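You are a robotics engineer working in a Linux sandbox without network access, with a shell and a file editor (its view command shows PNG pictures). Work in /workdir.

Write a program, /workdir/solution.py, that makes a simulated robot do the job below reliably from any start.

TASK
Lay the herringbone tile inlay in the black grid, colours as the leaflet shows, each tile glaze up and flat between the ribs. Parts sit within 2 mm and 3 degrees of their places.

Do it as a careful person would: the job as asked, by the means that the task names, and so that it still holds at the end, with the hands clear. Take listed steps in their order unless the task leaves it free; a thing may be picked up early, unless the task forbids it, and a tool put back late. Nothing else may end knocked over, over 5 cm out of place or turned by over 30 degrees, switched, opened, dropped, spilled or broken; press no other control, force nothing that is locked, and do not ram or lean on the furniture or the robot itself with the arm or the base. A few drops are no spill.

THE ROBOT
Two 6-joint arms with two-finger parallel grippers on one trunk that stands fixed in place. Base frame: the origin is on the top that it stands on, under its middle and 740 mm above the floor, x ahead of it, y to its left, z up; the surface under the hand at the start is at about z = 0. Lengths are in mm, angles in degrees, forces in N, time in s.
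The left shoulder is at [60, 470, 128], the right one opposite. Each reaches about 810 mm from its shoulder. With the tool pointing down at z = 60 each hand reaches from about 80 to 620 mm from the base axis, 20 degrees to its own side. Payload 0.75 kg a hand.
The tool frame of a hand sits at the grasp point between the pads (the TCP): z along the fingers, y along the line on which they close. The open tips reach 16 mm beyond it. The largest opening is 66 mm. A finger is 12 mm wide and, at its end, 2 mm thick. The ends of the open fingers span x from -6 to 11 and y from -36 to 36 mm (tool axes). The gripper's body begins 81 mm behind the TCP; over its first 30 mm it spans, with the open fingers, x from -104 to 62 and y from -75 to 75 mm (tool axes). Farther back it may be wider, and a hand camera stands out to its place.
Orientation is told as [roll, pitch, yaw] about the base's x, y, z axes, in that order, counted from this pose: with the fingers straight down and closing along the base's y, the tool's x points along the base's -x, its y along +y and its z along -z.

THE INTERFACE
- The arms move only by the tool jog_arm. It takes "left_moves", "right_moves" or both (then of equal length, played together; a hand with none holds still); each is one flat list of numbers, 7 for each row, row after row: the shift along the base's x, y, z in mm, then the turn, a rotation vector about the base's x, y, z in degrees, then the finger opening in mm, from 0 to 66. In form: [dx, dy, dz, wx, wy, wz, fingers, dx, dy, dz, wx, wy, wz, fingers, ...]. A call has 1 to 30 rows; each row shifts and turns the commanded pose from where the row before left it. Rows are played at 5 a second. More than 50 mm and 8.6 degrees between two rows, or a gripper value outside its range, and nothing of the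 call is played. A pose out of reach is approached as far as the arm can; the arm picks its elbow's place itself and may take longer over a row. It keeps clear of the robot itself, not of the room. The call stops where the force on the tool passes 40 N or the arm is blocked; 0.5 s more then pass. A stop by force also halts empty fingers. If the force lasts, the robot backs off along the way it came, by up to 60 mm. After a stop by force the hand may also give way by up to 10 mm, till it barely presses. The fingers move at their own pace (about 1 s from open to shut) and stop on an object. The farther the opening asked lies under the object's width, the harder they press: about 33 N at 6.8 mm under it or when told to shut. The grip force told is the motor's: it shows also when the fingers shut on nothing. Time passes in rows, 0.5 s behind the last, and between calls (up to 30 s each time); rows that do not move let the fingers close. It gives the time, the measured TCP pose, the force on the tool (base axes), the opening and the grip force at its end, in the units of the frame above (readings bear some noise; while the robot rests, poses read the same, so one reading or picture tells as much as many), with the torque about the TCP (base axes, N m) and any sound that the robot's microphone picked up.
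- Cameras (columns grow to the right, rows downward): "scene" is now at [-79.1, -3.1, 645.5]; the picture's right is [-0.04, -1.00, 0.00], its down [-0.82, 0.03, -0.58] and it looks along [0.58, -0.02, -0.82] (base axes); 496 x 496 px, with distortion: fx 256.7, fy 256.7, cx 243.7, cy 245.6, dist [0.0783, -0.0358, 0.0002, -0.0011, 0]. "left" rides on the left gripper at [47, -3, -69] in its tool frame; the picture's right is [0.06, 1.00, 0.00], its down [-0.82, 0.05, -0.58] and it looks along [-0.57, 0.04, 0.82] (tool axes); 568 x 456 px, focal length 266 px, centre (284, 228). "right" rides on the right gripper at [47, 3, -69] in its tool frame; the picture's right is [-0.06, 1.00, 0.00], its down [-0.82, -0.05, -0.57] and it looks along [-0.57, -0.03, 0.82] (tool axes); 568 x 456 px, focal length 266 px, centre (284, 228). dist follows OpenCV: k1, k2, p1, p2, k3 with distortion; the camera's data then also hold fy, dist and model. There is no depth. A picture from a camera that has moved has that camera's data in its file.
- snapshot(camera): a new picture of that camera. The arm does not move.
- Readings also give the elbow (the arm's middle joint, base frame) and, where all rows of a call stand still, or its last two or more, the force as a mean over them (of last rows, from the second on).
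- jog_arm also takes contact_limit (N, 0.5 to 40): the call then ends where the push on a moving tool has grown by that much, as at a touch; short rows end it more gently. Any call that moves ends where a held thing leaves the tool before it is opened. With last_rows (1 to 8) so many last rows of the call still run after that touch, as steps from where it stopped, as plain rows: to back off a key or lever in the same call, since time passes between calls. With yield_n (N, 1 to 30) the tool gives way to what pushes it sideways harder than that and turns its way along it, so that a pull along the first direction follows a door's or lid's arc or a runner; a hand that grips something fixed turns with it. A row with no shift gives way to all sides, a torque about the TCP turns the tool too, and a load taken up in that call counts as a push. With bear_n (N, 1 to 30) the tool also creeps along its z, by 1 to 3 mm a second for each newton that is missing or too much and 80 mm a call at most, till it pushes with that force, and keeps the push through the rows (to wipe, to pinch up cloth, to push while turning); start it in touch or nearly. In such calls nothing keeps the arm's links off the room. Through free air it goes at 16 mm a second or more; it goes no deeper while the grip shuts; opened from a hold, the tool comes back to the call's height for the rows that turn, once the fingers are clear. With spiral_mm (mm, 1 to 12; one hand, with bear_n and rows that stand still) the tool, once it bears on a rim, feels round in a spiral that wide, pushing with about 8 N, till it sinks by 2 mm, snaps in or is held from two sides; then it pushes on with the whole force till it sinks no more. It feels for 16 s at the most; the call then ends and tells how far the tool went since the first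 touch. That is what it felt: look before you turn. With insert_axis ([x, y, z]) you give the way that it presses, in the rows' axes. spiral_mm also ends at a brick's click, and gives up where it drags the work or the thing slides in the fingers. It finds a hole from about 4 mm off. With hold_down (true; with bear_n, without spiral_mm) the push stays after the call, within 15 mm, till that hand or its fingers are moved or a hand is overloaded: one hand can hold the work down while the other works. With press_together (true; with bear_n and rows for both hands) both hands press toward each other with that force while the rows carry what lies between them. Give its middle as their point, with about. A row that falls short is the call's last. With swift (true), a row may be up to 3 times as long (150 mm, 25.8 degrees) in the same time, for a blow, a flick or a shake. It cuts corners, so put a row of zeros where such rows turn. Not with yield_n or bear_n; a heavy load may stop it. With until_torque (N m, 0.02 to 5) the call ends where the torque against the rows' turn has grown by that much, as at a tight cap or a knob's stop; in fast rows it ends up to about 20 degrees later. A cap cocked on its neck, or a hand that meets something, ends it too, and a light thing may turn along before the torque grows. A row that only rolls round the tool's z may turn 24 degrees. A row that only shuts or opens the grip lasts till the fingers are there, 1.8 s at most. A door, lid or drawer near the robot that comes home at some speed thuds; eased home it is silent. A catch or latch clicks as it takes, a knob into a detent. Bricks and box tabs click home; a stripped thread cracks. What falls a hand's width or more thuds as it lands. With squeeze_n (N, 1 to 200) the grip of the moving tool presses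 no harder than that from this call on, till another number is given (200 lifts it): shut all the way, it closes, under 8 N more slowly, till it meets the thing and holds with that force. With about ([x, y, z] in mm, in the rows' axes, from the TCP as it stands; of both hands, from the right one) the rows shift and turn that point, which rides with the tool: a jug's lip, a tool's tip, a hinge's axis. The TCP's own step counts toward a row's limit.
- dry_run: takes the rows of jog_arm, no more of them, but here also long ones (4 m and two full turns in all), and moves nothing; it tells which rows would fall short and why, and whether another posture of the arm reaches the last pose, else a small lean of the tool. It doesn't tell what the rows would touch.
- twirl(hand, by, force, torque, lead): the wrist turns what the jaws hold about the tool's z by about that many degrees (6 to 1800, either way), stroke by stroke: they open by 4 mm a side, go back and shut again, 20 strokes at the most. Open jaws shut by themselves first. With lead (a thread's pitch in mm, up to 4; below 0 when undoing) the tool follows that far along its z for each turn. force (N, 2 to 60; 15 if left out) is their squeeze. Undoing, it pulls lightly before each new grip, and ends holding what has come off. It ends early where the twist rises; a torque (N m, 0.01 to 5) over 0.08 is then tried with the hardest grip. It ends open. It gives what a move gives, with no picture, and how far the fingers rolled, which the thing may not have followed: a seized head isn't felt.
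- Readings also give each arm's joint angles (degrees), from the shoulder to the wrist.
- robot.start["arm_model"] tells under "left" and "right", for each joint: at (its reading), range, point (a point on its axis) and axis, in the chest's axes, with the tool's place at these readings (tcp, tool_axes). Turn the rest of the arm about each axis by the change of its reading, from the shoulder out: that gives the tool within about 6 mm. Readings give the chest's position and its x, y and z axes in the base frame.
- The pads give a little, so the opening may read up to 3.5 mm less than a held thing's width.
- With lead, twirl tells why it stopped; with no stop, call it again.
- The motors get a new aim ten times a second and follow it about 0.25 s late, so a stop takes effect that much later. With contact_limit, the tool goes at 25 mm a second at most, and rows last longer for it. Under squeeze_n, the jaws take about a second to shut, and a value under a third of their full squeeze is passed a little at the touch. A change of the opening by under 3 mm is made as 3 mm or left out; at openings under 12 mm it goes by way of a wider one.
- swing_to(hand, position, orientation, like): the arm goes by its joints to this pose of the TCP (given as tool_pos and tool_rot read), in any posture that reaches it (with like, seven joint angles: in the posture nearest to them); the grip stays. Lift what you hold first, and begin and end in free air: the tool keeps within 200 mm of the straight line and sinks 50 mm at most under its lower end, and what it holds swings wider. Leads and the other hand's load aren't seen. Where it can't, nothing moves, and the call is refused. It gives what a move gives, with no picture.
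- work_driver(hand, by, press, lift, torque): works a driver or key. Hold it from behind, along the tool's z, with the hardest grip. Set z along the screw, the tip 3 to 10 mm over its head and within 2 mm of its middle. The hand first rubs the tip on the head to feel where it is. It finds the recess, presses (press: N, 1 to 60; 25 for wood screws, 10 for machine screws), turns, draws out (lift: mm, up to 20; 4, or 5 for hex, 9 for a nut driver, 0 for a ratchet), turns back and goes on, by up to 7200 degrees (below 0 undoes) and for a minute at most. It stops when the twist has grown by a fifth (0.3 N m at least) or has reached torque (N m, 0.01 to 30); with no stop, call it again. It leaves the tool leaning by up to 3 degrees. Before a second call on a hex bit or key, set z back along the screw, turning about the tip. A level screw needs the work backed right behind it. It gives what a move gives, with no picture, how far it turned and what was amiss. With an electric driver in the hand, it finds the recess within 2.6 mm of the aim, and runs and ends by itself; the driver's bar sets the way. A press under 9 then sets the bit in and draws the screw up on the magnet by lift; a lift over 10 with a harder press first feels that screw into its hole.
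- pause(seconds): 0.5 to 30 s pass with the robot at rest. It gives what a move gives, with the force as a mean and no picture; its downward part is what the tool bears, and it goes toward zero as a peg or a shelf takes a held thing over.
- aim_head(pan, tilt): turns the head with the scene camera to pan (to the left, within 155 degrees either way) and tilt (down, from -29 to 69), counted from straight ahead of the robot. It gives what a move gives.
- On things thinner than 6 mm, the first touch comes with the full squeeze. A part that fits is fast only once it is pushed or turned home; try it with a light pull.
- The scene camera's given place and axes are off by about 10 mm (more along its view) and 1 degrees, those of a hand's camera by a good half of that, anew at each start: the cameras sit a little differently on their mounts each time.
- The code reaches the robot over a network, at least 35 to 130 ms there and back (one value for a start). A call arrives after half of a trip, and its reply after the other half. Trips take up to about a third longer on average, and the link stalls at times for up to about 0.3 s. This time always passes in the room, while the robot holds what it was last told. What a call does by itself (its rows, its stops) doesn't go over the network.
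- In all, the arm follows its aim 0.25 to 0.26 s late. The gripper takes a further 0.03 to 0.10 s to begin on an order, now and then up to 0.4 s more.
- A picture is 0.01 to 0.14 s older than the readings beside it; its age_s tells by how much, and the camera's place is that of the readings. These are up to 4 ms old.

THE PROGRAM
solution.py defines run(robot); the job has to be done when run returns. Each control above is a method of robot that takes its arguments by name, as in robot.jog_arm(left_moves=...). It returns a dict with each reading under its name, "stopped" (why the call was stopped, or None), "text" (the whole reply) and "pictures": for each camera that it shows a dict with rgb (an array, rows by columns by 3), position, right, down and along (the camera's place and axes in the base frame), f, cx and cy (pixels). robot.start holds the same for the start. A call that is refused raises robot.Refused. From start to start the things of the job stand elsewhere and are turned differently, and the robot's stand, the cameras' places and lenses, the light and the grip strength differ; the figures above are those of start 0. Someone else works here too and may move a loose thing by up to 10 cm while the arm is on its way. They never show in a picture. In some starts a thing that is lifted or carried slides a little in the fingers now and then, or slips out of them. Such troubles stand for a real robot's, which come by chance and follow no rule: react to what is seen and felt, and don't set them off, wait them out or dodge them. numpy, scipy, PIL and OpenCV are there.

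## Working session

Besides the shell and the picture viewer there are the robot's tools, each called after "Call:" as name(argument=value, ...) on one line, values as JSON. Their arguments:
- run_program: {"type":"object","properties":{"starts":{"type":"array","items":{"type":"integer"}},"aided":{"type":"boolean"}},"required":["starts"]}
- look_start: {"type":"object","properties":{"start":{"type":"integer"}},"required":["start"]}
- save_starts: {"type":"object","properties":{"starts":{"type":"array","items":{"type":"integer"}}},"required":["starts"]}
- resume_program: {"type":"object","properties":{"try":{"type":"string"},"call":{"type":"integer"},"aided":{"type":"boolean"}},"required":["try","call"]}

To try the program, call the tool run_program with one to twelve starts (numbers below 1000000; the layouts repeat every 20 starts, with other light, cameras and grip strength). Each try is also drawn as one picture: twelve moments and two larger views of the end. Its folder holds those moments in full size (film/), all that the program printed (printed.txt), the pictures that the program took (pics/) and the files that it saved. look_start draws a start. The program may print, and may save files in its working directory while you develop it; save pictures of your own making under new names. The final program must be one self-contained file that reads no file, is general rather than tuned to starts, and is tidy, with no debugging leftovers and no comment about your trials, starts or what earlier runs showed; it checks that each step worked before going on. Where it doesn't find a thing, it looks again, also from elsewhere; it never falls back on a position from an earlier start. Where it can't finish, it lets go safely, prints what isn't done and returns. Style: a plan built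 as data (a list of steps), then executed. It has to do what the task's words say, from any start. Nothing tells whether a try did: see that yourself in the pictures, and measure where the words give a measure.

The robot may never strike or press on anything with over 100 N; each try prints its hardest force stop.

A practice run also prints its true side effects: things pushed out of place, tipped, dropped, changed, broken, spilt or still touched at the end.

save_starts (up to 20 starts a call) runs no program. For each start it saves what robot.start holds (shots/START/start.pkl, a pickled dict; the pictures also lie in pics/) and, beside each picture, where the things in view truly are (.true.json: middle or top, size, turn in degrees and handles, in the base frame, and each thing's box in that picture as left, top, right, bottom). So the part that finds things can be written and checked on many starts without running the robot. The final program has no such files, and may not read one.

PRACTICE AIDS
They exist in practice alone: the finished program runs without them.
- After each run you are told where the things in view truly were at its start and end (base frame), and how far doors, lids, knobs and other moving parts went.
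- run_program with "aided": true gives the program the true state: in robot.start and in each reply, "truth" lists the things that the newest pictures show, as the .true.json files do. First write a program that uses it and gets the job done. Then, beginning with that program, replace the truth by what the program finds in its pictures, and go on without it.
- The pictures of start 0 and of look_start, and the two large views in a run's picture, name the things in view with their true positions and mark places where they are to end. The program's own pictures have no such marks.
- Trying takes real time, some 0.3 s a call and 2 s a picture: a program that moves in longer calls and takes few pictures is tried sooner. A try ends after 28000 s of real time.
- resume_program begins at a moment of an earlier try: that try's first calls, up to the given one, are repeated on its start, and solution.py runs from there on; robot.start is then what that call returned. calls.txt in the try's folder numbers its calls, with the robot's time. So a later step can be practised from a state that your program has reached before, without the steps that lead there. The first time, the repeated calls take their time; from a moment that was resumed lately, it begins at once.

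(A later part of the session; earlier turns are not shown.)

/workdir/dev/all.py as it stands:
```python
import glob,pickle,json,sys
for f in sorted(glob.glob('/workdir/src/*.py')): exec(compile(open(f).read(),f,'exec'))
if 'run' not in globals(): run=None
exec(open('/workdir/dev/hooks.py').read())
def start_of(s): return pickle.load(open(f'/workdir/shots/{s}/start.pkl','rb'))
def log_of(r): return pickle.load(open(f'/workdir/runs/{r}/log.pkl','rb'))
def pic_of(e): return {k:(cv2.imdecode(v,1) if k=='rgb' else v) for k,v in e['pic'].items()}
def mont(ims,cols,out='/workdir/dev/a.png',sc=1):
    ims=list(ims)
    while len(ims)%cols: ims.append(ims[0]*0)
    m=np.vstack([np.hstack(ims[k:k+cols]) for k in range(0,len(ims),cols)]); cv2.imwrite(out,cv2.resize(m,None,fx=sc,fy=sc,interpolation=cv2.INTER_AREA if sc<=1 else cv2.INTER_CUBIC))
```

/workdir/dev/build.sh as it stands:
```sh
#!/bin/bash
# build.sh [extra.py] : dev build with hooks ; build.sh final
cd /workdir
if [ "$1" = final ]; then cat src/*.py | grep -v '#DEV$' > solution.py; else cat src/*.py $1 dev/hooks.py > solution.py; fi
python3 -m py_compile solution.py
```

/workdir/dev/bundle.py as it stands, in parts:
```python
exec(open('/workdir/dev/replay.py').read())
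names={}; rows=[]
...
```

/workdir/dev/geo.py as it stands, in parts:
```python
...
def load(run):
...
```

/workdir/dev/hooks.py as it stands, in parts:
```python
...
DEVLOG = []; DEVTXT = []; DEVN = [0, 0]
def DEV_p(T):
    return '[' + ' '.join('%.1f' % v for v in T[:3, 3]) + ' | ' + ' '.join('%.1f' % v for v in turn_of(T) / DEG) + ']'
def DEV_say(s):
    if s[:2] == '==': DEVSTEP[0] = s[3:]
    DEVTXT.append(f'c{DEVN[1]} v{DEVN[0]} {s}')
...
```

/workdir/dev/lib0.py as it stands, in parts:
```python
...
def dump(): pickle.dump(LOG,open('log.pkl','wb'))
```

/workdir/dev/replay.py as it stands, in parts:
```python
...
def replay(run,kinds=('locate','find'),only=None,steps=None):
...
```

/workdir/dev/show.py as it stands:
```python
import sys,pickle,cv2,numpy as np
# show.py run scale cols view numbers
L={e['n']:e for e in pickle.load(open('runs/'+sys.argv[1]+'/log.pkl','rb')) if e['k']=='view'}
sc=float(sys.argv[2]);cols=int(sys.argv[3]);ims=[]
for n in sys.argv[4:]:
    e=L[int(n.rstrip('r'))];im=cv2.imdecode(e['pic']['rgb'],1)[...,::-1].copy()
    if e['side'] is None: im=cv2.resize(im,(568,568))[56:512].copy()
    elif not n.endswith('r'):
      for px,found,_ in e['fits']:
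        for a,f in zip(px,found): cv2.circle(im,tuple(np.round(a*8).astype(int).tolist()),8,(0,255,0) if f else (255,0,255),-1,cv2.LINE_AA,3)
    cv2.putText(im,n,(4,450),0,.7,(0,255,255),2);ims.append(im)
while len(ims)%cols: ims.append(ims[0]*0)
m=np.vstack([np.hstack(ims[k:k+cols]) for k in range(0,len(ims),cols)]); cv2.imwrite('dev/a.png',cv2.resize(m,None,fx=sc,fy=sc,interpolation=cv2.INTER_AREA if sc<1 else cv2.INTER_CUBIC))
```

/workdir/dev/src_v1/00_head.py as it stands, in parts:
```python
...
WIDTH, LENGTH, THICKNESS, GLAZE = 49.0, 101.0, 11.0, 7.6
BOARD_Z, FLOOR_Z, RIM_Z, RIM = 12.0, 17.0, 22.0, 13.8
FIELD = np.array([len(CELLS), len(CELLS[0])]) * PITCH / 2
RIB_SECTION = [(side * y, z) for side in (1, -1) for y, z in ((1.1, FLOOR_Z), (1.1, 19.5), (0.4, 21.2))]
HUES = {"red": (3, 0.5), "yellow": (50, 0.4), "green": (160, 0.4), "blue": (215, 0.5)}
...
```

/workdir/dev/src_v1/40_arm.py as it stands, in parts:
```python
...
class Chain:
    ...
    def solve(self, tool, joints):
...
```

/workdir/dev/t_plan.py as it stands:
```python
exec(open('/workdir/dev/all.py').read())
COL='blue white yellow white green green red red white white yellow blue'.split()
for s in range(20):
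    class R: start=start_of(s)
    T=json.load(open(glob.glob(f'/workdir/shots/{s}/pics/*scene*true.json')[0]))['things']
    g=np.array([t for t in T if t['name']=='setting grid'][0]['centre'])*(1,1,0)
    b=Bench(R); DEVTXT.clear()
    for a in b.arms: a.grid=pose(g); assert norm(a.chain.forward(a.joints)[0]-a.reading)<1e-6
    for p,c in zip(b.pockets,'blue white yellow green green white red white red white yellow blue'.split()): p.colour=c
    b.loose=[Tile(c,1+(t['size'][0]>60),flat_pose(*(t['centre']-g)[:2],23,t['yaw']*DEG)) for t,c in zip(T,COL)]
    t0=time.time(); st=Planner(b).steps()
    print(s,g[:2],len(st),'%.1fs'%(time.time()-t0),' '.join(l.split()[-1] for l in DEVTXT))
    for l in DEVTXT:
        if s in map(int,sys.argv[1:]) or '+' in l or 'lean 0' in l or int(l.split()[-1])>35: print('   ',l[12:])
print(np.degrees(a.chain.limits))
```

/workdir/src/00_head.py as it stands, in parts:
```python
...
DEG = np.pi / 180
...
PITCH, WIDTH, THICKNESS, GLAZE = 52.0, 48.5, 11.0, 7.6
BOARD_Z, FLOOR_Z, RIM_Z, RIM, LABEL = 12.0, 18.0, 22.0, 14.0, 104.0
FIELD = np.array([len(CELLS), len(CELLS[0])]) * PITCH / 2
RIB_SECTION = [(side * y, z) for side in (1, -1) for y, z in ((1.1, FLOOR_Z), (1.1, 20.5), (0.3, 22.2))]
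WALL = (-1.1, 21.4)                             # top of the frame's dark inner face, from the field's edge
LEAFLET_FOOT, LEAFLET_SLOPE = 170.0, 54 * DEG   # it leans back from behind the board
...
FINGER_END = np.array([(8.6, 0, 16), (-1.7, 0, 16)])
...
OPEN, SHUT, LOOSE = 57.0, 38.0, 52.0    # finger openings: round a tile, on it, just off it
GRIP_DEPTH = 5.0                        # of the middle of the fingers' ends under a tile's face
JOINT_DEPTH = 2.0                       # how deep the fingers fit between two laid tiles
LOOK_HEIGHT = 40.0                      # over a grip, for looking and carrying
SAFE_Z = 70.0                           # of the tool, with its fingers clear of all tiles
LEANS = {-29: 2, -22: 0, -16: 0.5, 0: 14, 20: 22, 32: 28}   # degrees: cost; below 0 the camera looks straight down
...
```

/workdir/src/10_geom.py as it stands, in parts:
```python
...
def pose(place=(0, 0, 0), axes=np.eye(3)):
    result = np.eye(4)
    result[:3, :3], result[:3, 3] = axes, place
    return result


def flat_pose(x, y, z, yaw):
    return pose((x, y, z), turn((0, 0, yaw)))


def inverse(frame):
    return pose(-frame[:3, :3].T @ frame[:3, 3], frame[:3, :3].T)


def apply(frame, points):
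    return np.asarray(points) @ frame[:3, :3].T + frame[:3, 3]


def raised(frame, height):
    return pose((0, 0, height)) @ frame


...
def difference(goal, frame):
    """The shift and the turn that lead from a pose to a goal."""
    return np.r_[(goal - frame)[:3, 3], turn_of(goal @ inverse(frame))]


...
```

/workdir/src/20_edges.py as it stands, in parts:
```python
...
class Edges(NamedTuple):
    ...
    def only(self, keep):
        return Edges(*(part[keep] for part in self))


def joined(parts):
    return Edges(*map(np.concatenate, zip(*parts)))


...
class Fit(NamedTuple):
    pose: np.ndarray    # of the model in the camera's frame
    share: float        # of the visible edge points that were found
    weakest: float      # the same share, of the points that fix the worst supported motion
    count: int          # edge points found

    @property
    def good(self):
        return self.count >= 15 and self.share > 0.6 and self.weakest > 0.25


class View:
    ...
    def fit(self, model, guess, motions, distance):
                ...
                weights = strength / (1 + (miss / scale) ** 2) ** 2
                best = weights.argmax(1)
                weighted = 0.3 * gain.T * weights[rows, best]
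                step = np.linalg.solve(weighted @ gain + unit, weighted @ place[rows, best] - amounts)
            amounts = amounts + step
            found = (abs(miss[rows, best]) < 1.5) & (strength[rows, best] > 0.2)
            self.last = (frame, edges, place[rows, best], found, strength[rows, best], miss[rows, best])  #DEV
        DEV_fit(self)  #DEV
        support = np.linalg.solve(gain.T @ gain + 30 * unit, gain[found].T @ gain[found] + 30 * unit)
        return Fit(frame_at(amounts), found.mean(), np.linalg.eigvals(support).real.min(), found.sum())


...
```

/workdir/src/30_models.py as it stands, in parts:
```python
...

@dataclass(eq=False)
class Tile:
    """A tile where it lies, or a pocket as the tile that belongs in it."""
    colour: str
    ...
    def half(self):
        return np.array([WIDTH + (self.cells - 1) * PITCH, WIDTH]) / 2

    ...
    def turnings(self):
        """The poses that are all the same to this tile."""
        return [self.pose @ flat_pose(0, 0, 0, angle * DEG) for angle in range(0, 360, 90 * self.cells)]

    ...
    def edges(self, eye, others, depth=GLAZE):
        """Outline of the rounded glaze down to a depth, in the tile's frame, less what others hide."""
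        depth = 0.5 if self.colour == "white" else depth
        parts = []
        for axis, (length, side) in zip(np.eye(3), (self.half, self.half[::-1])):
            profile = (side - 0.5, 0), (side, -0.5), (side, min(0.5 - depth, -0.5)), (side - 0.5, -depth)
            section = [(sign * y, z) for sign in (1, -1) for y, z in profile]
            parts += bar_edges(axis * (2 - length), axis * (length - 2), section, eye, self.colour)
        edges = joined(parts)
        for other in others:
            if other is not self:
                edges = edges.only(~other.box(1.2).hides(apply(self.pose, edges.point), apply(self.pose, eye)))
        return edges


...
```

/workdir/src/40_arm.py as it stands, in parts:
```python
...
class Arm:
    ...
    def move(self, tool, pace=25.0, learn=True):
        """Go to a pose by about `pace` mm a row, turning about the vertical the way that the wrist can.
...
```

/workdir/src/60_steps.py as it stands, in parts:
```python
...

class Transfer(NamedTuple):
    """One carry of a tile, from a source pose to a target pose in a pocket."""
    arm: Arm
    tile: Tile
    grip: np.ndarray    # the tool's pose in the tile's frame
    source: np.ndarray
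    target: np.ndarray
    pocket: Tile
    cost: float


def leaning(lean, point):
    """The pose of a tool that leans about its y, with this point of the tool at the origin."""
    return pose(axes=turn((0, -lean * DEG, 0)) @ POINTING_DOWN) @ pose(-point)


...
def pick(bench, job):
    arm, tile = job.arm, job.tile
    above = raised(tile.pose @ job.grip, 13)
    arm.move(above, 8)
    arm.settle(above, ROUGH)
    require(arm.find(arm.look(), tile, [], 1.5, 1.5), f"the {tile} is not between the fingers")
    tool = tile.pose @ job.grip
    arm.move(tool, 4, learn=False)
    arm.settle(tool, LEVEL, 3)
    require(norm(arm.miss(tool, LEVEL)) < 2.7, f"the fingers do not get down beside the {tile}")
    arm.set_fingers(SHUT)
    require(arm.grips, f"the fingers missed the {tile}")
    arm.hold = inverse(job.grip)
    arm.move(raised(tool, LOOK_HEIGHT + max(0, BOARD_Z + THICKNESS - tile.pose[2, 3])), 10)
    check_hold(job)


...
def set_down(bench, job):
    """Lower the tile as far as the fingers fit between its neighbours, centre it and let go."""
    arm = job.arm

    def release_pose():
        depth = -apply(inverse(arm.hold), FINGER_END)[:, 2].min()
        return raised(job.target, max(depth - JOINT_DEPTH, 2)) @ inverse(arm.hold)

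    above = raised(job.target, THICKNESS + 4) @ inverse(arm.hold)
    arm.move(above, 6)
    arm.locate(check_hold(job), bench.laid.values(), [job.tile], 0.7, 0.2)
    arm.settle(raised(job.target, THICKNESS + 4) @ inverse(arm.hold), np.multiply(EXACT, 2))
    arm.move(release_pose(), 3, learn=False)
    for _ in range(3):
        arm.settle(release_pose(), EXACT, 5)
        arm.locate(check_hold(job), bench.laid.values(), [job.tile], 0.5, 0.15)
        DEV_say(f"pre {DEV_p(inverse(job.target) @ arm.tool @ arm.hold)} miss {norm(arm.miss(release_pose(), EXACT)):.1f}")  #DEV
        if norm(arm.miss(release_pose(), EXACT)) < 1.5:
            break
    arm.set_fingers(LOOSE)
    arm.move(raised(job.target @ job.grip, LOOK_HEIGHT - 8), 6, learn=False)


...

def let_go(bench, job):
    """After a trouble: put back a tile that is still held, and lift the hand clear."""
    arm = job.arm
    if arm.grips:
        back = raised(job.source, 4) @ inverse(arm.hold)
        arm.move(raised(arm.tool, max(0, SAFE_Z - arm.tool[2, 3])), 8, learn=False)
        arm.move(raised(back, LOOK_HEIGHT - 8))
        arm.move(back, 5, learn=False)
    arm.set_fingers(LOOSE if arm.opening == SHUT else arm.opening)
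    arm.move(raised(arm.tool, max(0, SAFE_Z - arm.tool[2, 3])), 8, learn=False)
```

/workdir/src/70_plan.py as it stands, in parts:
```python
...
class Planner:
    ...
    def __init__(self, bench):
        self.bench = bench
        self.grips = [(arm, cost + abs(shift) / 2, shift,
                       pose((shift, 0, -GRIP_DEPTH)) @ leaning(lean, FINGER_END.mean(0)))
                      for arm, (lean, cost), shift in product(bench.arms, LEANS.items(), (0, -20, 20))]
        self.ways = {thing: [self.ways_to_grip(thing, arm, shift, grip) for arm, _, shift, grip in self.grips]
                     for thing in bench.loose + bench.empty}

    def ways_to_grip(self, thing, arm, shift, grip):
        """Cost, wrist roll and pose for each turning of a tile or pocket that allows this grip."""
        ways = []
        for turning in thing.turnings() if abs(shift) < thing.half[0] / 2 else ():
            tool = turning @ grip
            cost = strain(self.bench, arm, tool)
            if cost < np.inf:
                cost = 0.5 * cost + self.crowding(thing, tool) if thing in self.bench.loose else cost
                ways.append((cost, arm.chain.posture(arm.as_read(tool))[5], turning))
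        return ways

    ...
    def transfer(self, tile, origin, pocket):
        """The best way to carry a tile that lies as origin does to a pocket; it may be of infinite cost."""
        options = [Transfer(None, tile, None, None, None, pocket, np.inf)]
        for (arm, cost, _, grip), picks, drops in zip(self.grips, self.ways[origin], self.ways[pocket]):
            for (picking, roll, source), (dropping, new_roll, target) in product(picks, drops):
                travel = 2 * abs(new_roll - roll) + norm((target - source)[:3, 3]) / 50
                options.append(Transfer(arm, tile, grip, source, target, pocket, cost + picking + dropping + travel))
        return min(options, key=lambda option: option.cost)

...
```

View /workdir/dev/a.png

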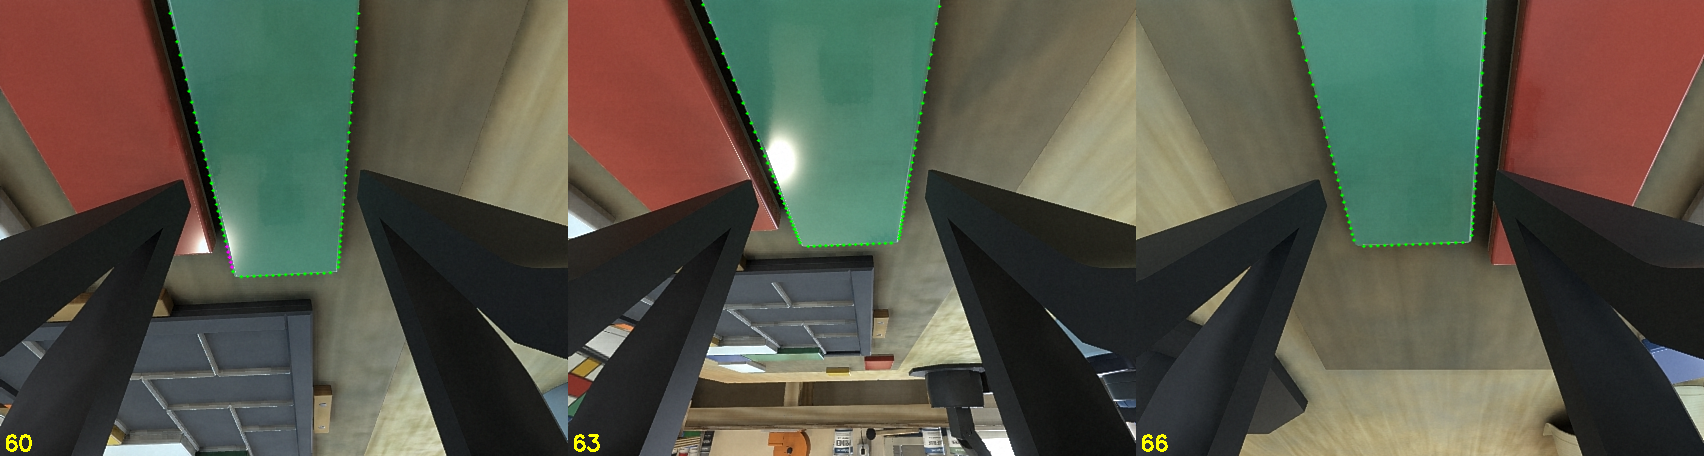

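```bash
cd /workdir && python3 - <<'E'
def sub(p,a,b):
    s=open(p).read(); assert s.count(a)==1,(p,a,s.count(a)); open(p,'w').write(s.replace(a,b))
sub('src/00_head.py','BOARD_Z, FLOOR_Z, RIM_Z, RIM = 12.0, 17.0, 22.0, 13.8','BOARD_Z, FLOOR_Z, RIM_Z, RIM, LABEL = 12.0, 18.0, 22.0, 14.0, 104.0')
sub('src/00_head.py','(1.1, 19.5), (0.4, 21.2)','(1.1, 20.5), (0.3, 22.2)')
sub('src/00_head.py','WALL = (-1.1, 20.5)','WALL = (-1.1, 21.4)')
sub('src/30_models.py','''    edges = joined(parts)
    for tile in (*laid, *loose):''','''    edges = joined(parts)
    edges = edges.only((edges.point[:, 0] < FIELD[0]) | (abs(edges.point[:, 1]) > LABEL / 2))
    for tile in (*laid, *loose):''')
E
cat > dev/sub.py <<'E'
def sub(p,a,b):
    p=__import__('glob').glob(f'/workdir/src/{p}*')[0] if '/' not in p else p
    s=open(p).read(); assert s.count(a)==1,(p,a,s.count(a)); open(p,'w').write(s.replace(a,b))
E
python3 - <<'E'
# shift the old log's frame by the new floor height
import pickle,numpy as np
p='/workdir/runs/011_start1/log.pkl'; L=pickle.load(open(p,'rb'))
for e in L:
    for j in e.get('jobs',[]):
        j['tool']=j['tool'].copy(); j['tool'][2,3]+=1
        for t in j['a']+j['b']+([j['tile']] if j['tile'] else []): t[2][2,3]+=1
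pickle.dump(L,open(p,'wb'))
E
cat > dev/t_loc.py <<'E'
exec(open('/workdir/dev/replay.py').read())
for e,j,arm,v,t,ok in replay(sys.argv[1],('locate',)):
    f=v.result; print(e['n'],e['side'][0],j['step'][:5],len(j['a']),f'{f.share:.2f} {f.weakest:.2f} {f.count}',DEV_p(arm.offset),'' if ok else 'BAD')
E
python3 dev/t_loc.py 011_start1
```

```text
3 l align 0 0.94 0.67 870 [-1.1 -5.3 -0.6 | 0.7 -0.5 -2.8] 
4 r align 0 0.92 0.57 871 [-3.8 -3.4 -0.4 | 1.7 -0.9 2.8] 
9 l carry 0 0.98 0.90 156 [-2.2 -5.6 -1.4 | 0.8 -1.1 -2.9] 
10 l set_d 0 0.98 0.96 121 [-2.6 -5.7 -0.8 | 0.8 -1.1 -2.8] 
11 l set_d 0 0.96 0.93 110 [-2.8 -5.8 -0.6 | 0.8 -1.1 -2.8] 
12 l seat 0 0.97 0.93 190 [-2.9 -5.6 -1.1 | 0.9 -1.3 -2.7] 
16 l carry 1 0.98 0.94 295 [-0.8 -6.2 2.0 | 2.4 -0.8 -2.4] 
17 l set_d 1 0.93 0.81 237 [-0.7 -6.5 1.9 | 2.5 -0.8 -2.5] 
18 l set_d 1 0.89 0.72 190 [-0.8 -6.6 2.2 | 2.6 -0.9 -2.5] 
19 l seat 1 0.94 0.82 351 [-1.0 -6.9 2.0 | 2.5 -0.9 -2.4] 
23 r carry 2 0.99 0.97 289 [-1.8 -4.4 3.2 | 0.8 -1.7 2.3] 
24 r set_d 2 1.00 1.00 190 [-1.5 -4.2 3.2 | 0.9 -1.8 2.2] 
25 r set_d 2 1.00 1.00 177 [-1.4 -4.1 3.1 | 0.9 -1.9 2.2] 
26 r seat 2 1.00 0.98 365 [-1.4 -4.3 3.1 | 0.9 -1.8 2.3] 
30 l carry 3 0.94 0.76 223 [-0.6 -6.9 2.0 | 2.2 -0.6 -2.9] 
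31 l set_d 3 0.96 0.88 183 [-0.4 -7.1 2.0 | 2.3 -0.6 -2.9] 
32 l set_d 3 0.90 0.79 141 [-0.6 -7.1 1.9 | 2.2 -0.6 -3.0] 
33 l seat 3 0.97 0.93 294 [-1.5 -5.9 1.8 | 2.2 -0.5 -2.8] 
37 r carry 4 0.93 0.31 265 [-2.4 -2.4 2.4 | 0.8 -1.0 2.5] 
42 r carry 4 0.92 0.41 221 [-2.3 -2.1 2.4 | 0.6 -1.2 2.7] 
47 r carry 4 0.94 0.59 243 [-2.5 -2.3 2.5 | 0.9 -0.9 2.7] 
52 r carry 4 0.92 0.20 192 [-1.4 -4.4 3.1 | 0.9 -1.8 2.3] BAD
57 r carry 4 0.94 0.29 268 [-2.4 -2.3 2.5 | 0.9 -0.9 2.6] 
68 r carry 4 0.95 0.50 195 [-3.3 -2.4 1.2 | 1.0 -0.2 2.9] 
69 r set_d 4 0.95 0.65 181 [-3.8 -2.2 1.3 | 0.8 -0.6 3.1] 
70 r set_d 4 0.97 0.80 177 [-3.3 -2.1 1.1 | 0.7 -0.6 3.0] 
71 r seat 4 0.96 0.80 270 [-3.3 -2.1 1.3 | 0.8 -0.3 3.0] 
72 r seat 4 0.96 0.72 279 [-3.2 -2.1 1.4 | 0.8 -0.3 3.0] 
73 r seat 4 0.96 0.72 275 [-3.3 -2.2 1.3 | 0.8 -0.2 2.9] 
74 r seat 4 0.95 0.72 275 [-3.4 -2.0 1.4 | 0.8 -0.2 3.0] 
78 r carry 5 0.98 0.72 105 [-0.8 -2.4 2.5 | 0.6 -1.3 2.8] 
79 r set_d 5 0.96 0.89 73 [-0.6 -2.5 2.8 | 0.6 -1.3 2.9] 
80 r set_d 5 0.78 0.70 78 [-0.4 -2.2 2.9 | 0.6 -1.3 2.8] 
81 r seat 5 0.98 0.97 190 [-0.6 -2.8 2.7 | 0.6 -1.4 2.6] 
85 l carry 6 0.90 0.65 263 [-0.9 -6.6 -0.6 | 1.5 -1.1 -3.1] 
86 l set_d 6 0.82 0.41 224 [-1.4 -6.5 -0.6 | 1.5 -0.8 -3.1] 
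87 l set_d 6 0.71 0.40 189 [-1.5 -6.6 -0.6 | 1.5 -0.8 -3.2] 
88 l seat 6 0.83 0.62 319 [-0.9 -6.5 -1.0 | 1.5 -0.9 -3.0] 
92 r carry 7 0.93 0.70 164 [-4.7 -1.8 1.1 | 0.2 0.0 2.8] 
93 r set_d 7 0.87 0.72 131 [-4.6 -1.5 1.5 | 0.1 0.1 2.8] 
94 r set_d 7 0.92 0.85 143 [-4.3 -1.4 1.6 | 0.1 0.1 2.9] 
95 r seat 7 0.87 0.67 246 [-4.5 -3.2 1.0 | -0.1 0.1 3.1] 
99 r carry 8 0.92 0.29 205 [-2.4 -2.3 2.0 | -0.0 0.3 3.7] 
100 r set_d 8 0.98 0.96 205 [-2.7 -2.8 1.9 | -0.0 0.3 3.2] 
101 r set_d 8 0.96 0.94 200 [-2.5 -3.1 1.6 | -0.0 0.3 3.2] 
102 r seat 8 0.92 0.86 289 [-2.9 -3.1 1.4 | 0.0 0.4 3.3] 
106 l carry 9 0.61 0.50 95 [-2.0 -7.8 0.6 | 1.3 -0.6 -2.8] 
111 l carry 9 0.80 0.52 318 [-1.8 -7.4 1.2 | 0.8 -0.3 -2.2] 
112 l set_d 9 0.75 0.64 189 [-1.7 -7.4 1.6 | 0.8 -0.3 -2.3] 
113 l set_d 9 0.78 0.71 175 [-1.8 -7.3 1.8 | 0.8 -0.3 -2.3] 
114 l seat 9 0.75 0.60 373 [-1.9 -6.9 1.7 | 0.9 -0.1 -2.3] 
118 l carry 10 0.91 0.73 168 [-0.5 -8.5 2.0 | 2.1 -1.1 -2.2] 
119 l set_d 10 0.85 0.48 130 [-0.5 -8.7 1.4 | 1.9 -1.1 -2.3] 
120 l set_d 10 0.89 0.77 137 [-0.2 -8.7 1.3 | 1.9 -1.2 -2.3] 
121 l seat 10 0.89 0.57 234 [-0.3 -7.8 1.0 | 1.6 -1.1 -2.2] 
125 r carry 11 0.94 0.80 311 [-1.7 -3.4 1.9 | 1.5 -0.5 2.6] 
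126 r set_d 11 0.93 0.82 242 [-1.6 -3.5 2.3 | 1.5 -0.5 2.6] 
127 r set_d 11 0.83 0.69 193 [-1.4 -3.9 1.9 | 1.5 -0.5 2.7] 
128 r seat 11 0.90 0.76 328 [-2.1 -4.0 1.2 | 1.6 -0.7 2.8] 
```

```bash
cd /workdir && cp -r src dev/src_v2 && python3 - <<'E'
exec(open('dev/sub.py').read())
sub('20','''        support = np.linalg.solve(gain.T @ gain + 30 * unit, gain[found].T @ gain[found] + 30 * unit)
''','''        support = np.linalg.solve(*(shift.T @ shift + 30 * np.eye(2) for shift in (gain[:, :2], gain[found, :2])))
''')
sub('20','the worst supported motion','the worst supported shift')
sub('00','''JOINT_DEPTH = 2.0                       # how deep the fingers fit between two laid tiles
''','''PRESS = 4.0                             # how far the soft arm is aimed into a tile to slide it
''')
sub('60','''class Transfer(NamedTuple):
''','''@dataclass
class Transfer:
''')
sub('60','''    tool = tile.pose @ job.grip
    arm.move(tool, 4''','''    job.source, tool = tile.pose, tile.pose @ job.grip
    arm.move(tool, 4''')
sub('60','''Lower the tile as far as the fingers fit between its neighbours, centre it and let go.''','''Lower the tile until the fingers' ends are level with the laid tiles, centre it and let go.''')
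sub('60','max(depth - JOINT_DEPTH, 2)','max(depth, 2)')
sub('60','''def let_go(''','''def slide(job, goal):
    """Set the fingertips on the glaze and slide the tile to a goal, a little beyond as the arm is soft."""
    arm, tile = job.arm, job.tile
    ends = apply(job.grip, FINGER_END)
    touch = pose(-ends[ends[:, 2].argmin()]) @ job.grip
    (x, y, _), (_, _, yaw) = np.split(difference(goal, tile.pose), 2)
    more = 3 / max(norm([x, y, 30 * yaw]), 1)
    end = pose((more * x, more * y, 0)) @ goal @ flat_pose(0, 0, 0, more * yaw / 2) @ touch
    arm.opening = WIDTH - 14
    arm.move(raised(tile.pose @ touch, 8), 8)
    arm.move(raised(tile.pose @ touch, -PRESS), 4, learn=False)
    DEV_say(f"touch {DEV_p(inverse(goal) @ arm.tool @ inverse(touch))} {DEVLOG[-1]['F']}")  #DEV
    arm.move(raised(end, -PRESS), 2.5, learn=False)
    DEV_say(f"pushed {DEV_p(inverse(goal) @ arm.tool @ inverse(touch))} {DEVLOG[-1]['F']} to {DEV_p(inverse(goal) @ end @ inverse(touch))}")  #DEV
    arm.opening = OPEN
    arm.move(raised(goal @ job.grip, LOOK_HEIGHT - 8), 6, learn=False)


def let_go(''')
sub('70','''        self.grips = [(arm, cost + abs(shift) / 2, shift,
                       pose((shift, 0, -GRIP_DEPTH)) @ leaning(lean, FINGER_END.mean(0)))
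                      for arm, (lean, cost), shift in product(bench.arms, LEANS.items(), (0, -20, 20))]
        self.ways = {thing: [self.ways_to_grip(thing, arm, shift, grip) for arm, _, shift, grip in self.grips]
''','''        self.grips = [(arm, cost, raised(leaning(lean, FINGER_END.mean(0)), -GRIP_DEPTH))
                      for arm, (lean, cost) in product(bench.arms, LEANS.items())]
        self.ways = {thing: [self.ways_to_grip(thing, arm, grip) for arm, _, grip in self.grips]
''')
sub('70','def ways_to_grip(self, thing, arm, shift, grip)','def ways_to_grip(self, thing, arm, grip)')
sub('70','thing.turnings() if abs(shift) < thing.half[0] / 2 else ()','thing.turnings()')
sub('70','(arm, cost, _, grip), picks','(arm, cost, grip), picks')
E
python3 dev/t_plan.py | head -30
cat > dev/trial4.py <<'E'


_set_down = set_down; RNG = [None]
def set_down(bench, job):
    if RNG[0] is None: RNG[0] = np.random.default_rng(int(abs(bench.robot.start['left_tool_pos'][1]) * 10))
    r = RNG[0]; m = r.choice([-1, 1], 3) * r.uniform(1.6, 3.2, 3) * [(1, 0, 0), (0, 1, 0), (1, 0, 0), (0, 1, 0), (1, 1, 0), (0, 0, 2 / job.tile.cells), (.5, .5, 1), (2, 2, 0)][r.integers(8)]
    DEV_say(f"pre perturbed {m}")
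    _set_down(bench, replace(job, target=job.target @ flat_pose(m[0], m[1], 0, m[2] * DEG)))
def nudge(bench, job, feet, off): slide(job, job.target)
E
dev/build.sh dev/trial4.py
```

```text
0 [385. -30.] 60 0.3s 6 9 12 6 9 4 9 6 6 8 10 6
1 [385. -30.] 60 0.3s 6 9 12 6 9 4 9 6 6 8 10 6
2 [385. -80.] 60 0.3s 9 27 9 6 8 4 13 6 5 7 12 6
3 [385.  20.] 60 0.3s 6 7 13 6 11 5 8 6 6 5 9 7
4 [385.  20.] 60 0.3s 6 8 14 6 11 5 9 6 6 5 9 7
5 [ 385. -130.] 64 0.3s 21 8 10 13 6 4 10 8 5 7 21 7
    long white tile [ 31. 240.] l ->J lean -22 shift 0 ext 459,512 roll 114,143 cost 6 + long white tile [-78.  78.] r ->H lean -16 shift 0 ext 445,454 roll -138,-36 cost 8
6 [385. -30.] 60 0.3s 7 10 12 6 9 4 9 6 6 7 10 6
7 [385. -30.] 60 0.3s 6 9 13 6 9 4 9 6 6 8 10 7
8 [335.  20.] 60 0.3s 7 5 10 5 9 5 10 6 6 5 10 7
9 [385. -30.] 60 0.3s 6 9 12 6 9 4 9 6 6 8 10 6
10 [385. -30.] 60 0.3s 6 9 12 6 8 4 9 6 6 8 10 7
11 [385. -30.] 60 0.3s 6 9 12 6 9 4 9 6 6 8 10 6
12 [385. -30.] 60 0.3s 6 9 12 6 9 4 9 6 6 8 10 7
13 [385. -80.] 60 0.3s 9 27 10 6 9 4 13 6 5 7 12 7
14 [385. -30.] 60 0.3s 7 9 12 6 9 4 9 6 6 8 10 7
15 [385. -30.] 60 0.3s 6 9 12 6 8 4 9 6 6 8 10 6
16 [385. -30.] 60 0.3s 6 8 13 6 9 4 10 6 6 7 10 7
17 [335.  20.] 60 0.3s 7 7 10 5 10 5 10 6 6 5 9 6
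18 [385. -30.] 60 0.3s 7 9 12 6 9 4 9 6 6 8 10 7
19 [385. -30.] 60 0.3s 6 9 12 6 9 4 9 6 6 8 11 7
[[-175.    -92.77   -9.23 -175.   -105.03 -175.  ]
 [ 175.     81.23  166.77  175.    125.97  175.  ]]
```

Call:
run_program(starts=[2,5], aided=true)

```text
start 2: the program ran to its end; ended at 508 s after 336 calls; force stops 0; side effects: none; picture: runs/012_start2/film.png
truly, at the start (base frame, mm): square inlay tile middle [428.0, 260.0, 18.0], turned 79.0 degrees; long inlay tile middle [416.0, 160.0, 18.0], turned -90.0 degrees; square inlay tile middle [335.0, -432.0, 18.0], turned -90.0 degrees; long inlay tile middle [497.0, -320.0, 18.0], turned -90.0 degrees; long inlay tile middle [267.0, -332.0, 18.0], turned 89.0 degrees; long inlay tile middle [335.0, 160.0, 18.0], turned -90.0 degrees; long inlay tile middle [335.0, -320.0, 18.0], turned -90.0 degrees; long inlay tile middle [254.0, 160.0, 18.0], turned -90.0 degrees; long inlay tile middle [497.0, 160.0, 18.0], turned -90.0 degrees; long inlay tile middle [416.0, -320.0, 18.0], turned -90.0 degrees; square inlay tile middle [335.0, 272.0, 18.0], turned -90.0 degrees; square inlay tile middle [446.0, -454.0, 18.0], turned 51.0 degrees; setting grid middle [385.0, -80.0, 17.0], turned -90.0 degrees; tile work board middle [375.0, -80.0, 10.0], turned -90.0 degrees; inlay leaflet middle [657.0, -100.0, 133.0], turned -90.0 degrees
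truly, at the end (base frame, mm): square inlay tile middle [464.0, 25.0, 23.0], turned 91.0 degrees; long inlay tile middle [438.0, -28.0, 23.0], turned -180.0 degrees; square inlay tile middle [464.0, -79.0, 23.0], turned -90.0 degrees; long inlay tile middle [463.0, -158.0, 23.0], turned -90.0 degrees; long inlay tile middle [411.0, -105.0, 23.0], turned 90.0 degrees; long inlay tile middle [387.0, 24.0, 23.0], turned 180.0 degrees; long inlay tile middle [386.0, -183.0, 23.0], turned 180.0 degrees; long inlay tile middle [360.0, -53.0, 23.0], turned -90.0 degrees; long inlay tile middle [308.0, -1.0, 23.0], turned -91.0 degrees; long inlay tile middle [334.0, -131.0, 23.0], turned 0.0 degrees; square inlay tile middle [307.0, -79.0, 23.0], turned -90.0 degrees; square inlay tile middle [308.0, -183.0, 23.0], turned 90.0 degrees; drop cloth middle [478.0, -640.0, 25.0], its own corners [[558.0, -737.0, 7.0], [511.0, -643.0, 1.0], [560.0, -562.0, 40.0], [396.0, -636.0, 3.0]], 16% lying open
Trouble in pick: the long red tile is not between the fingers
All tiles lie flat in their pockets.

start 5: the program ran to its end; ended at 505 s after 311 calls; force stops 0; side effects: none; picture: runs/012_start5/film.png
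truly, at the start (base frame, mm): square inlay tile middle [435.0, 222.0, 18.0], turned -90.0 degrees; long inlay tile middle [416.0, 110.0, 18.0], turned -90.0 degrees; square inlay tile middle [345.0, -502.0, 18.0], turned 119.0 degrees; long inlay tile middle [497.0, -370.0, 18.0], turned -90.0 degrees; long inlay tile middle [254.0, -370.0, 18.0], turned -90.0 degrees; long inlay tile middle [335.0, 110.0, 18.0], turned -90.0 degrees; long inlay tile middle [335.0, -370.0, 18.0], turned -90.0 degrees; long inlay tile middle [254.0, 110.0, 18.0], turned -90.0 degrees; long inlay tile middle [497.0, 110.0, 18.0], turned -90.0 degrees; long inlay tile middle [416.0, -370.0, 18.0], turned -90.0 degrees; square inlay tile middle [335.0, 222.0, 18.0], turned -90.0 degrees; square inlay tile middle [435.0, -482.0, 18.0], turned -90.0 degrees; setting grid middle [385.0, -130.0, 17.0], turned -90.0 degrees; tile work board middle [375.0, -130.0, 10.0], turned -90.0 degrees; inlay leaflet middle [655.0, -130.0, 133.0], turned -90.0 degrees
truly, at the end (base frame, mm): square inlay tile middle [464.0, -25.0, 23.0], turned -89.0 degrees; long inlay tile middle [416.0, 110.0, 18.0], turned -90.0 degrees; square inlay tile middle [464.0, -129.0, 23.0], turned -180.0 degrees; long inlay tile middle [465.0, -206.0, 23.0], turned -90.0 degrees; long inlay tile middle [412.0, -154.0, 23.0], turned -89.0 degrees; long inlay tile middle [385.0, -25.0, 23.0], turned -180.0 degrees; long inlay tile middle [335.0, -370.0, 18.0], turned -90.0 degrees; long inlay tile middle [254.0, 110.0, 18.0], turned -90.0 degrees; long inlay tile middle [497.0, 110.0, 18.0], turned -90.0 degrees; long inlay tile middle [437.0, -77.0, 23.0], turned 0.0 degrees; square inlay tile middle [335.0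, 222.0, 18.0], turned -90.0 degrees; square inlay tile middle [435.0, -482.0, 18.0], turned -90.0 degrees; setting grid middle [386.0, -129.0, 17.0], turned -90.0 degrees; tile work board middle [375.0, -130.0, 10.0], turned -90.0 degrees; inlay leaflet middle [655.0, -130.0, 133.0], turned -90.0 degrees
Trouble in seat: the long white tile does not go in
Trouble in pick: the fingers do not get down beside the long white tile
Trouble in pick: the fingers do not get down beside the long white tile
Trouble in pick: the fingers do not get down beside the long white tile
Trouble in pick: the long white tile is not between the fingers
Trouble in pick: the fingers do not get down beside the long white tile
Trouble in pick: the fingers do not get down beside the long white tile
Trouble in pick: the fingers do not get down beside the long white tile
Trouble in pick: the fingers do not get down beside the long white tile
Trouble in pick: the fingers do not get down beside the long white tile
Not done, still to be laid: long white tile, long red tile, long white tile, long red tile, long white tile, square yellow tile, square blue tile
```

```bash
cd /workdir; for s in 2 5; do tail -1 runs/012_start$s/log.txt; grep -E "TROUBLE|SEAT|perturbed|touch|pushed|TEXT|BAD" runs/012_start$s/log.txt | cut -c1-130 | sed 's/^c[0-9]* //' | head -75; done
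```

```text
c336 v101 real time 526
v9 pre perturbed [1.08 0.84 2.51]
v12 SEAT A [-0.9 0.6 2.2 | 0.0 0.2 0.1] top 2.3 over 1.0 true [ 0.  0. -1.] yaw 0.0 tilt 0
v16 pre perturbed [ 0.   -0.    3.16]
v19 SEAT B [0.2 0.0 4.0 | 0.0 0.0 3.1] top 4.1 over 2.7 true [0. 0. 3.] yaw 3.0 tilt 0
v19 touch [0.1 1.9 4.1 | 0.4 0.6 3.0] [-2.8, 4.8, 5.1]
v19 pushed [0.9 1.9 0.6 | 0.3 0.2 -3.1] [2.9, -8.0, 0.5] to [-0.3 -0.0 0.0 | -0.0 -0.0 -2.8]
v20 SEAT B [-0.6 -0.8 0.0 | -0.1 -0.5 -0.1] top 0.5 over 0.9 true [-1. -1. -1.] yaw 0.0 tilt 0
v24 pre perturbed [-1.24  1.55 -1.63]
v29 SEAT C [0.0 0.6 -0.8 | 0.1 0.2 -0.1] top -0.7 over 0.7 true [-1.  1. -1.] yaw 0.0 tilt 0
v33 pre perturbed [ 0.    2.46 -0.  ]
v37 SEAT D [-0.0 1.7 1.7 | 1.6 -0.8 0.4] top 3.0 over 2.3 true [-0.  1.  1.] yaw 0.0 tilt 5
v37 touch [-1.6 3.7 3.2 | 1.9 -0.2 0.4] [-1.2, 0.9, 11.8]
v37 pushed [-1.7 3.3 3.8 | 1.0 0.9 -0.3] [3.6, -6.9, 8.9] to [0.1 -3.0 0.0 | 0.0 0.0 -0.4]
v38 SEAT D [-0.5 3.0 2.2 | 2.5 0.6 0.7] top 3.8 over 4.2 true [-2.  3.  1.] yaw 1.0 tilt 5
v38 touch [-0.3 4.6 3.1 | 2.5 1.0 0.5] [-2.3, 0.9, 9.9]
v38 pushed [0.8 -0.9 0.0 | 0.4 0.2 -0.3] [-1.5, 2.8, 3.1] to [0.4 -2.9 0.0 | 0.0 -0.0 -0.3]
v39 SEAT D [-0.2 0.0 -0.3 | 0.3 0.4 -0.0] top 0.2 over 0.3 true [-1.  0. -1.] yaw 0.0 tilt 0
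v43 pre perturbed [ 4.7 -6.3 -0. ]
v46 SEAT E [4.8 -6.4 3.4 | -0.0 -0.3 0.1] top 3.7 over 6.4 true [ 5. -5.  3.] yaw 0.0 tilt 0
v46 touch [3.9 -6.4 4.2 | 0.2 0.4 0.2] [0.1, -1.3, 10.1]
v46 pushed [-1.8 1.7 0.2 | 0.2 0.3 -0.0] [-5.5, -4.8, 3.4] to [-1.8 2.4 -0.0 | 0.0 -0.0 -0.0]
v47 SEAT E [-0.0 -1.4 1.0 | 0.5 1.7 -0.1] top 2.7 over 1.4 true [-1.  0. -1.] yaw 0.0 tilt 0
v47 touch [-0.0 -1.1 0.3 | 0.6 1.9 0.2] [-0.1, -2.6, 8.3]
v47 pushed [-1.9 3.0 0.1 | 0.2 0.5 0.2] [-5.7, -6.0, 4.7] to [0.0 3.0 -0.0 | -0.0 -0.0 0.1]
v48 SEAT E [0.0 -1.2 0.8 | 0.2 1.7 -0.1] top 2.4 over 1.3 true [-1.  0. -1.] yaw 0.0 tilt 0
v52 pre perturbed [2.54 0.   0.  ]
v55 SEAT F [0.4 0.0 -0.2 | -0.1 0.0 -0.0] top -0.1 over 0.4 true [ 0.  0. -1.] yaw 0.0 tilt 0
v57 find BAD long red tile 0.19 0.05 n18 d [0.0 1.6 0.5 | 0.2 -0.1 0.4]
v57 TROUBLE pick: the long red tile is not between the fingers
v62 pre perturbed [-0.   -0.   -2.17]
v65 SEAT G [-0.0 1.1 1.2 | 0.0 0.5 0.1] top 1.7 over 1.3 true [ 0.  0. -1.] yaw 0.0 tilt 0
v69 pre perturbed [ 1.92 -0.   -0.  ]
v72 SEAT H [-0.0 -0.1 -0.6 | -0.3 -0.3 -0.0] top -0.2 over 0.1 true [ 1.  1. -1.] yaw 0.0 tilt 0
v76 pre perturbed [-0.   -1.74 -0.  ]
v79 SEAT I [-0.6 0.1 0.5 | 0.0 -1.5 0.4] top 1.8 over 0.5 true [ 1.  1. -1.] yaw 0.0 tilt 0
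v83 pre perturbed [ 2.84 -0.    0.  ]
v86 SEAT J [-0.0 0.7 0.5 | -0.0 0.2 -0.0] top 0.7 over 0.7 true [ 1. -1. -1.] yaw 0.0 tilt 0
v90 pre perturbed [ 1.25  1.07 -2.97]
v93 SEAT K [-0.5 0.9 0.3 | -0.1 -0.6 0.1] top 0.6 over 0.9 true [ 1.  0. -1.] yaw 0.0 tilt 0
v97 pre perturbed [-1.53 -1.08 -2.76]
v100 SEAT L [0.5 0.1 0.6 | 0.3 0.3 0.1] top 0.9 over 0.4 true [ 1.  1. -1.] yaw 0.0 tilt 0
c311 v83 real time 526
v9 pre perturbed [ 2.04  0.   -0.  ]
v13 SEAT A [-0.5 -0.0 1.1 | -0.0 0.3 0.1] top 1.2 over 0.6 true [ 0.  0. -1.] yaw 0.0 tilt 0
v17 pre perturbed [ 0.  -0.   2.8]
v20 SEAT B [0.0 -0.0 -0.2 | -0.0 -0.7 -0.1] top 0.5 over 0.2 true [ 0.  0. -1.] yaw 0.0 tilt 0
v24 pre perturbed [0.   1.69 0.  ]
v27 SEAT C [-0.6 0.4 -0.2 | 0.8 -1.0 0.1] top 0.6 over 0.6 true [ 0.  0. -1.] yaw 0.0 tilt 0
v31 pre perturbed [-1.77  0.    0.  ]
v34 SEAT D [-0.1 -0.6 -0.6 | 0.0 -0.1 -0.1] top -0.4 over 0.7 true [ 0. -1. -1.] yaw 0.0 tilt 0
v38 pre perturbed [ 0.81 -0.94 -2.62]
v41 SEAT E [-0.1 -1.4 2.0 | -1.3 -0.2 -1.1] top 2.7 over 2.5 true [ 0. -1.  1.] yaw -1.0 tilt 5
v41 touch [-0.5 -0.8 0.7 | -1.5 -0.4 -0.9] [-2.5, -2.0, 6.8]
v41 pushed [-0.1 -0.4 0.6 | -0.8 -0.6 1.1] [-2.3, -2.7, 5.0] to [0.2 2.8 -0.0 | 0.0 -0.0 1.1]
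v42 SEAT E [0.1 -0.1 1.5 | -0.5 1.7 -0.3] top 3.2 over 0.5 true [ 0.  1. -1.] yaw 0.0 tilt 0
v42 touch [1.0 0.0 0.3 | -0.7 1.7 0.0] [-1.1, -1.2, 6.4]
v42 pushed [1.1 0.0 0.5 | -0.6 -0.4 0.6] [4.8, 5.7, 2.7] to [-0.4 0.4 -0.0 | 0.0 0.0 0.4]
v43 SEAT E [-0.2 -0.3 1.0 | -0.2 0.7 -0.1] top 1.8 over 0.5 true [ 0.  1. -1.] yaw 0.0 tilt 0
v47 pre perturbed [ 2.69 -1.69 -0.  ]
v49 locate BAD 0.57 0.70 n60 offset [4.9 15.2 1.6 | -3.6 -4.2 -0.2]
v50 locate BAD 0.59 0.75 n63 offset [4.9 15.2 1.6 | -3.6 -4.2 -0.2]
v51 locate BAD 0.58 0.76 n59 offset [4.9 15.2 1.6 | -3.6 -4.2 -0.2]
v52 locate BAD 0.58 0.58 n121 offset [4.9 15.2 1.6 | -3.6 -4.2 -0.2]
v52 SEAT F [-0.2 1.2 8.4 | -0.6 0.2 -0.1] top 8.8 over 1.1 true [ 0. -3.  1.] yaw 0.0 tilt 5
v52 touch [1.9 1.5 9.0 | -0.7 0.2 -0.4] [-2.6, -3.5, 13.5]
v52 pushed [2.2 2.3 9.0 | 0.5 0.9 -0.8] [-1.4, -4.0, 21.6] to [0.4 -3.0 0.0 | -0.0 0.0 0.1]
v53 locate BAD 0.56 0.60 n116 offset [4.9 15.2 1.6 | -3.6 -4.2 -0.2]
v53 SEAT F [-0.6 -0.4 8.3 | -0.7 0.2 -1.5] top 8.8 over 1.8 true [ 0. -5.  1.] yaw -2.0 tilt 5
v53 touch [0.2 -0.2 9.2 | -0.7 0.5 -1.9] [-2.1, -3.4, 10.5]
v53 pushed [0.1 4.4 7.8 | 1.1 0.8 2.1] [-8.7, -4.7, 15.9] to [1.6 1.1 0.0 | 0.0 0.0 2.2]
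v54 locate BAD 0.55 0.56 n118 offset [4.9 15.2 1.6 | -3.6 -4.2 -0.2]
v54 SEAT F [-1.0 5.8 6.1 | 2.7 0.2 0.3] top 7.5 over 6.6 true [-1.  2. -1.] yaw 0.0 tilt 0
v54 touch [-0.1 7.4 7.2 | 3.1 0.5 0.2] [-2.2, -1.4, 9.9]
v54 pushed [-0.2 5.3 7.6 | 2.1 1.3 -0.5] [5.0, 2.5, 13.0] to [0.5 -3.0 0.0 | -0.0 -0.0 -0.1]
v55 locate BAD 0.57 0.62 n120 offset [4.9 15.2 1.6 | -3.6 -4.2 -0.2]
v55 SEAT F [-1.7 5.8 6.4 | 2.8 0.4 0.4] top 7.9 over 6.7 true [-1.  2. -1.] yaw 0.0 tilt 0
v55 touch [-0.9 6.5 7.2 | 3.4 0.7 0.6] [-1.9, -1.8, 8.4]
v55 pushed [-0.8 4.9 7.3 | 2.1 1.0 0.1] [1.4, 0.4, 10.9] to [0.8 -2.9 0.0 | -0.0 -0.0 -0.1]
v56 SEAT F [-1.8 3.0 6.3 | 2.5 0.4 0.8] top 7.7 over 4.1 true [-1.  2. -1.] yaw 0.0 tilt 0
v56 TROUBLE seat: the long white tile does not go in
v59 TROUBLE pick: the fingers do not get down beside the long white tile
v62 TROUBLE pick: the fingers do not get down beside the long white tile
v65 TROUBLE pick: the fingers do not get down beside the long white tile
v68 find BAD long white tile 0.96 0.23 n78 d [-0.2 0.5 0.5 | -0.0 0.0 -0.5]
v68 TROUBLE pick: the long white tile is not between the fingers
v71 TROUBLE pick: the fingers do not get down beside the long white tile
v74 TROUBLE pick: the fingers do not get down beside the long white tile
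v77 TROUBLE pick: the fingers do not get down beside the long white tile
v79 find BAD long white tile 0.95 0.12 n79 d [-1.1 1.1 3.2 | -0.3 -0.7 0.4]
v80 TROUBLE pick: the fingers do not get down beside the long white tile
v83 TROUBLE pick: the fingers do not get down beside the long white tile
```

```bash
cd /workdir && grep -E "locate" runs/012_start5/log.txt | awk '{print}' | cut -c1-100 | sed -n '1,30p'; python3 dev/show.py 012_start5 1 3 48 49 52 41 42 68
```

```text
c6 v3 locate 0.91 0.88 n864 offset [-0.6 5.0 -2.0 | 0.2 -2.0 -0.1]
c6 v3 locate 0.90 0.82 n858 offset [-0.5 5.0 -2.1 | 0.1 -2.0 -0.1]
c9 v4 locate 0.89 0.77 n790 offset [11.6 10.6 -1.9 | -2.1 -3.9 -1.2]
c9 v4 locate 0.90 0.80 n795 offset [11.0 11.0 -2.0 | -2.2 -4.1 -1.2]
c23 v9 locate 0.99 0.98 n182 offset [1.4 9.1 -2.2 | 0.4 -2.4 0.2]
c25 v10 locate 0.98 0.98 n127 offset [1.2 9.2 -2.5 | 0.4 -2.4 0.2]
c32 v11 locate 0.98 0.98 n121 offset [1.2 9.4 -2.1 | 0.4 -2.4 0.2]
c35 v12 locate 0.98 0.98 n120 offset [1.4 9.4 -2.4 | 0.4 -2.4 0.2]
c38 v13 locate 0.97 0.97 n258 offset [1.3 8.9 -1.6 | 0.3 -2.4 0.2]
c51 v17 locate 0.92 0.90 n403 offset [4.8 20.0 3.8 | -0.6 -3.5 -0.5]
c53 v18 locate 0.99 0.97 n283 offset [4.8 20.3 3.7 | -0.6 -3.5 -0.1]
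c58 v19 locate 0.97 0.96 n269 offset [4.6 20.6 3.9 | -0.6 -3.5 -0.1]
c61 v20 locate 0.98 0.95 n484 offset [5.0 20.0 4.0 | -0.7 -3.6 -0.3]
c72 v24 locate 0.99 0.99 n383 offset [6.7 19.0 2.9 | -1.5 -3.4 -0.4]
c74 v25 locate 0.99 0.98 n296 offset [6.5 19.1 2.5 | -1.5 -3.4 -0.4]
c76 v26 locate 0.98 0.94 n269 offset [6.7 19.3 3.0 | -1.4 -3.3 -0.3]
c79 v27 locate 0.99 0.99 n500 offset [6.9 18.7 2.7 | -1.7 -3.2 -0.5]
c92 v31 locate 0.92 0.88 n228 offset [0.5 4.8 -0.4 | 0.2 -2.0 -0.8]
c94 v32 locate 0.96 0.94 n165 offset [1.1 5.2 -0.7 | 0.2 -2.1 -0.7]
c98 v33 locate 0.89 0.84 n160 offset [0.8 4.3 -0.2 | 0.1 -2.2 -0.8]
c101 v34 locate 0.97 0.97 n308 offset [0.4 4.8 -0.1 | 0.1 -2.0 -0.8]
c113 v38 locate 0.98 0.97 n420 offset [9.1 15.7 2.3 | -2.9 -4.6 -0.7]
c115 v39 locate 0.97 0.98 n246 offset [8.7 15.2 1.4 | -3.0 -4.5 -0.7]
c124 v40 locate 0.96 0.98 n225 offset [8.4 15.2 1.3 | -3.0 -4.5 -0.7]
c127 v41 locate 0.99 0.99 n562 offset [8.6 15.3 1.9 | -3.1 -4.5 -1.0]
c132 v42 locate 0.99 0.99 n577 offset [9.6 15.7 1.8 | -3.0 -4.5 -0.9]
c137 v43 locate 0.99 0.99 n564 offset [9.6 15.7 1.8 | -3.0 -4.6 -0.7]
c150 v47 locate 0.71 0.58 n93 offset [4.8 14.7 2.0 | -3.5 -4.2 -0.2]
c152 v48 locate 0.75 0.74 n70 offset [4.9 15.2 1.6 | -3.6 -4.2 -0.2]
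c159 v49 locate BAD 0.57 0.70 n60 offset [4.9 15.2 1.6 | -3.6 -4.2 -0.2]
```

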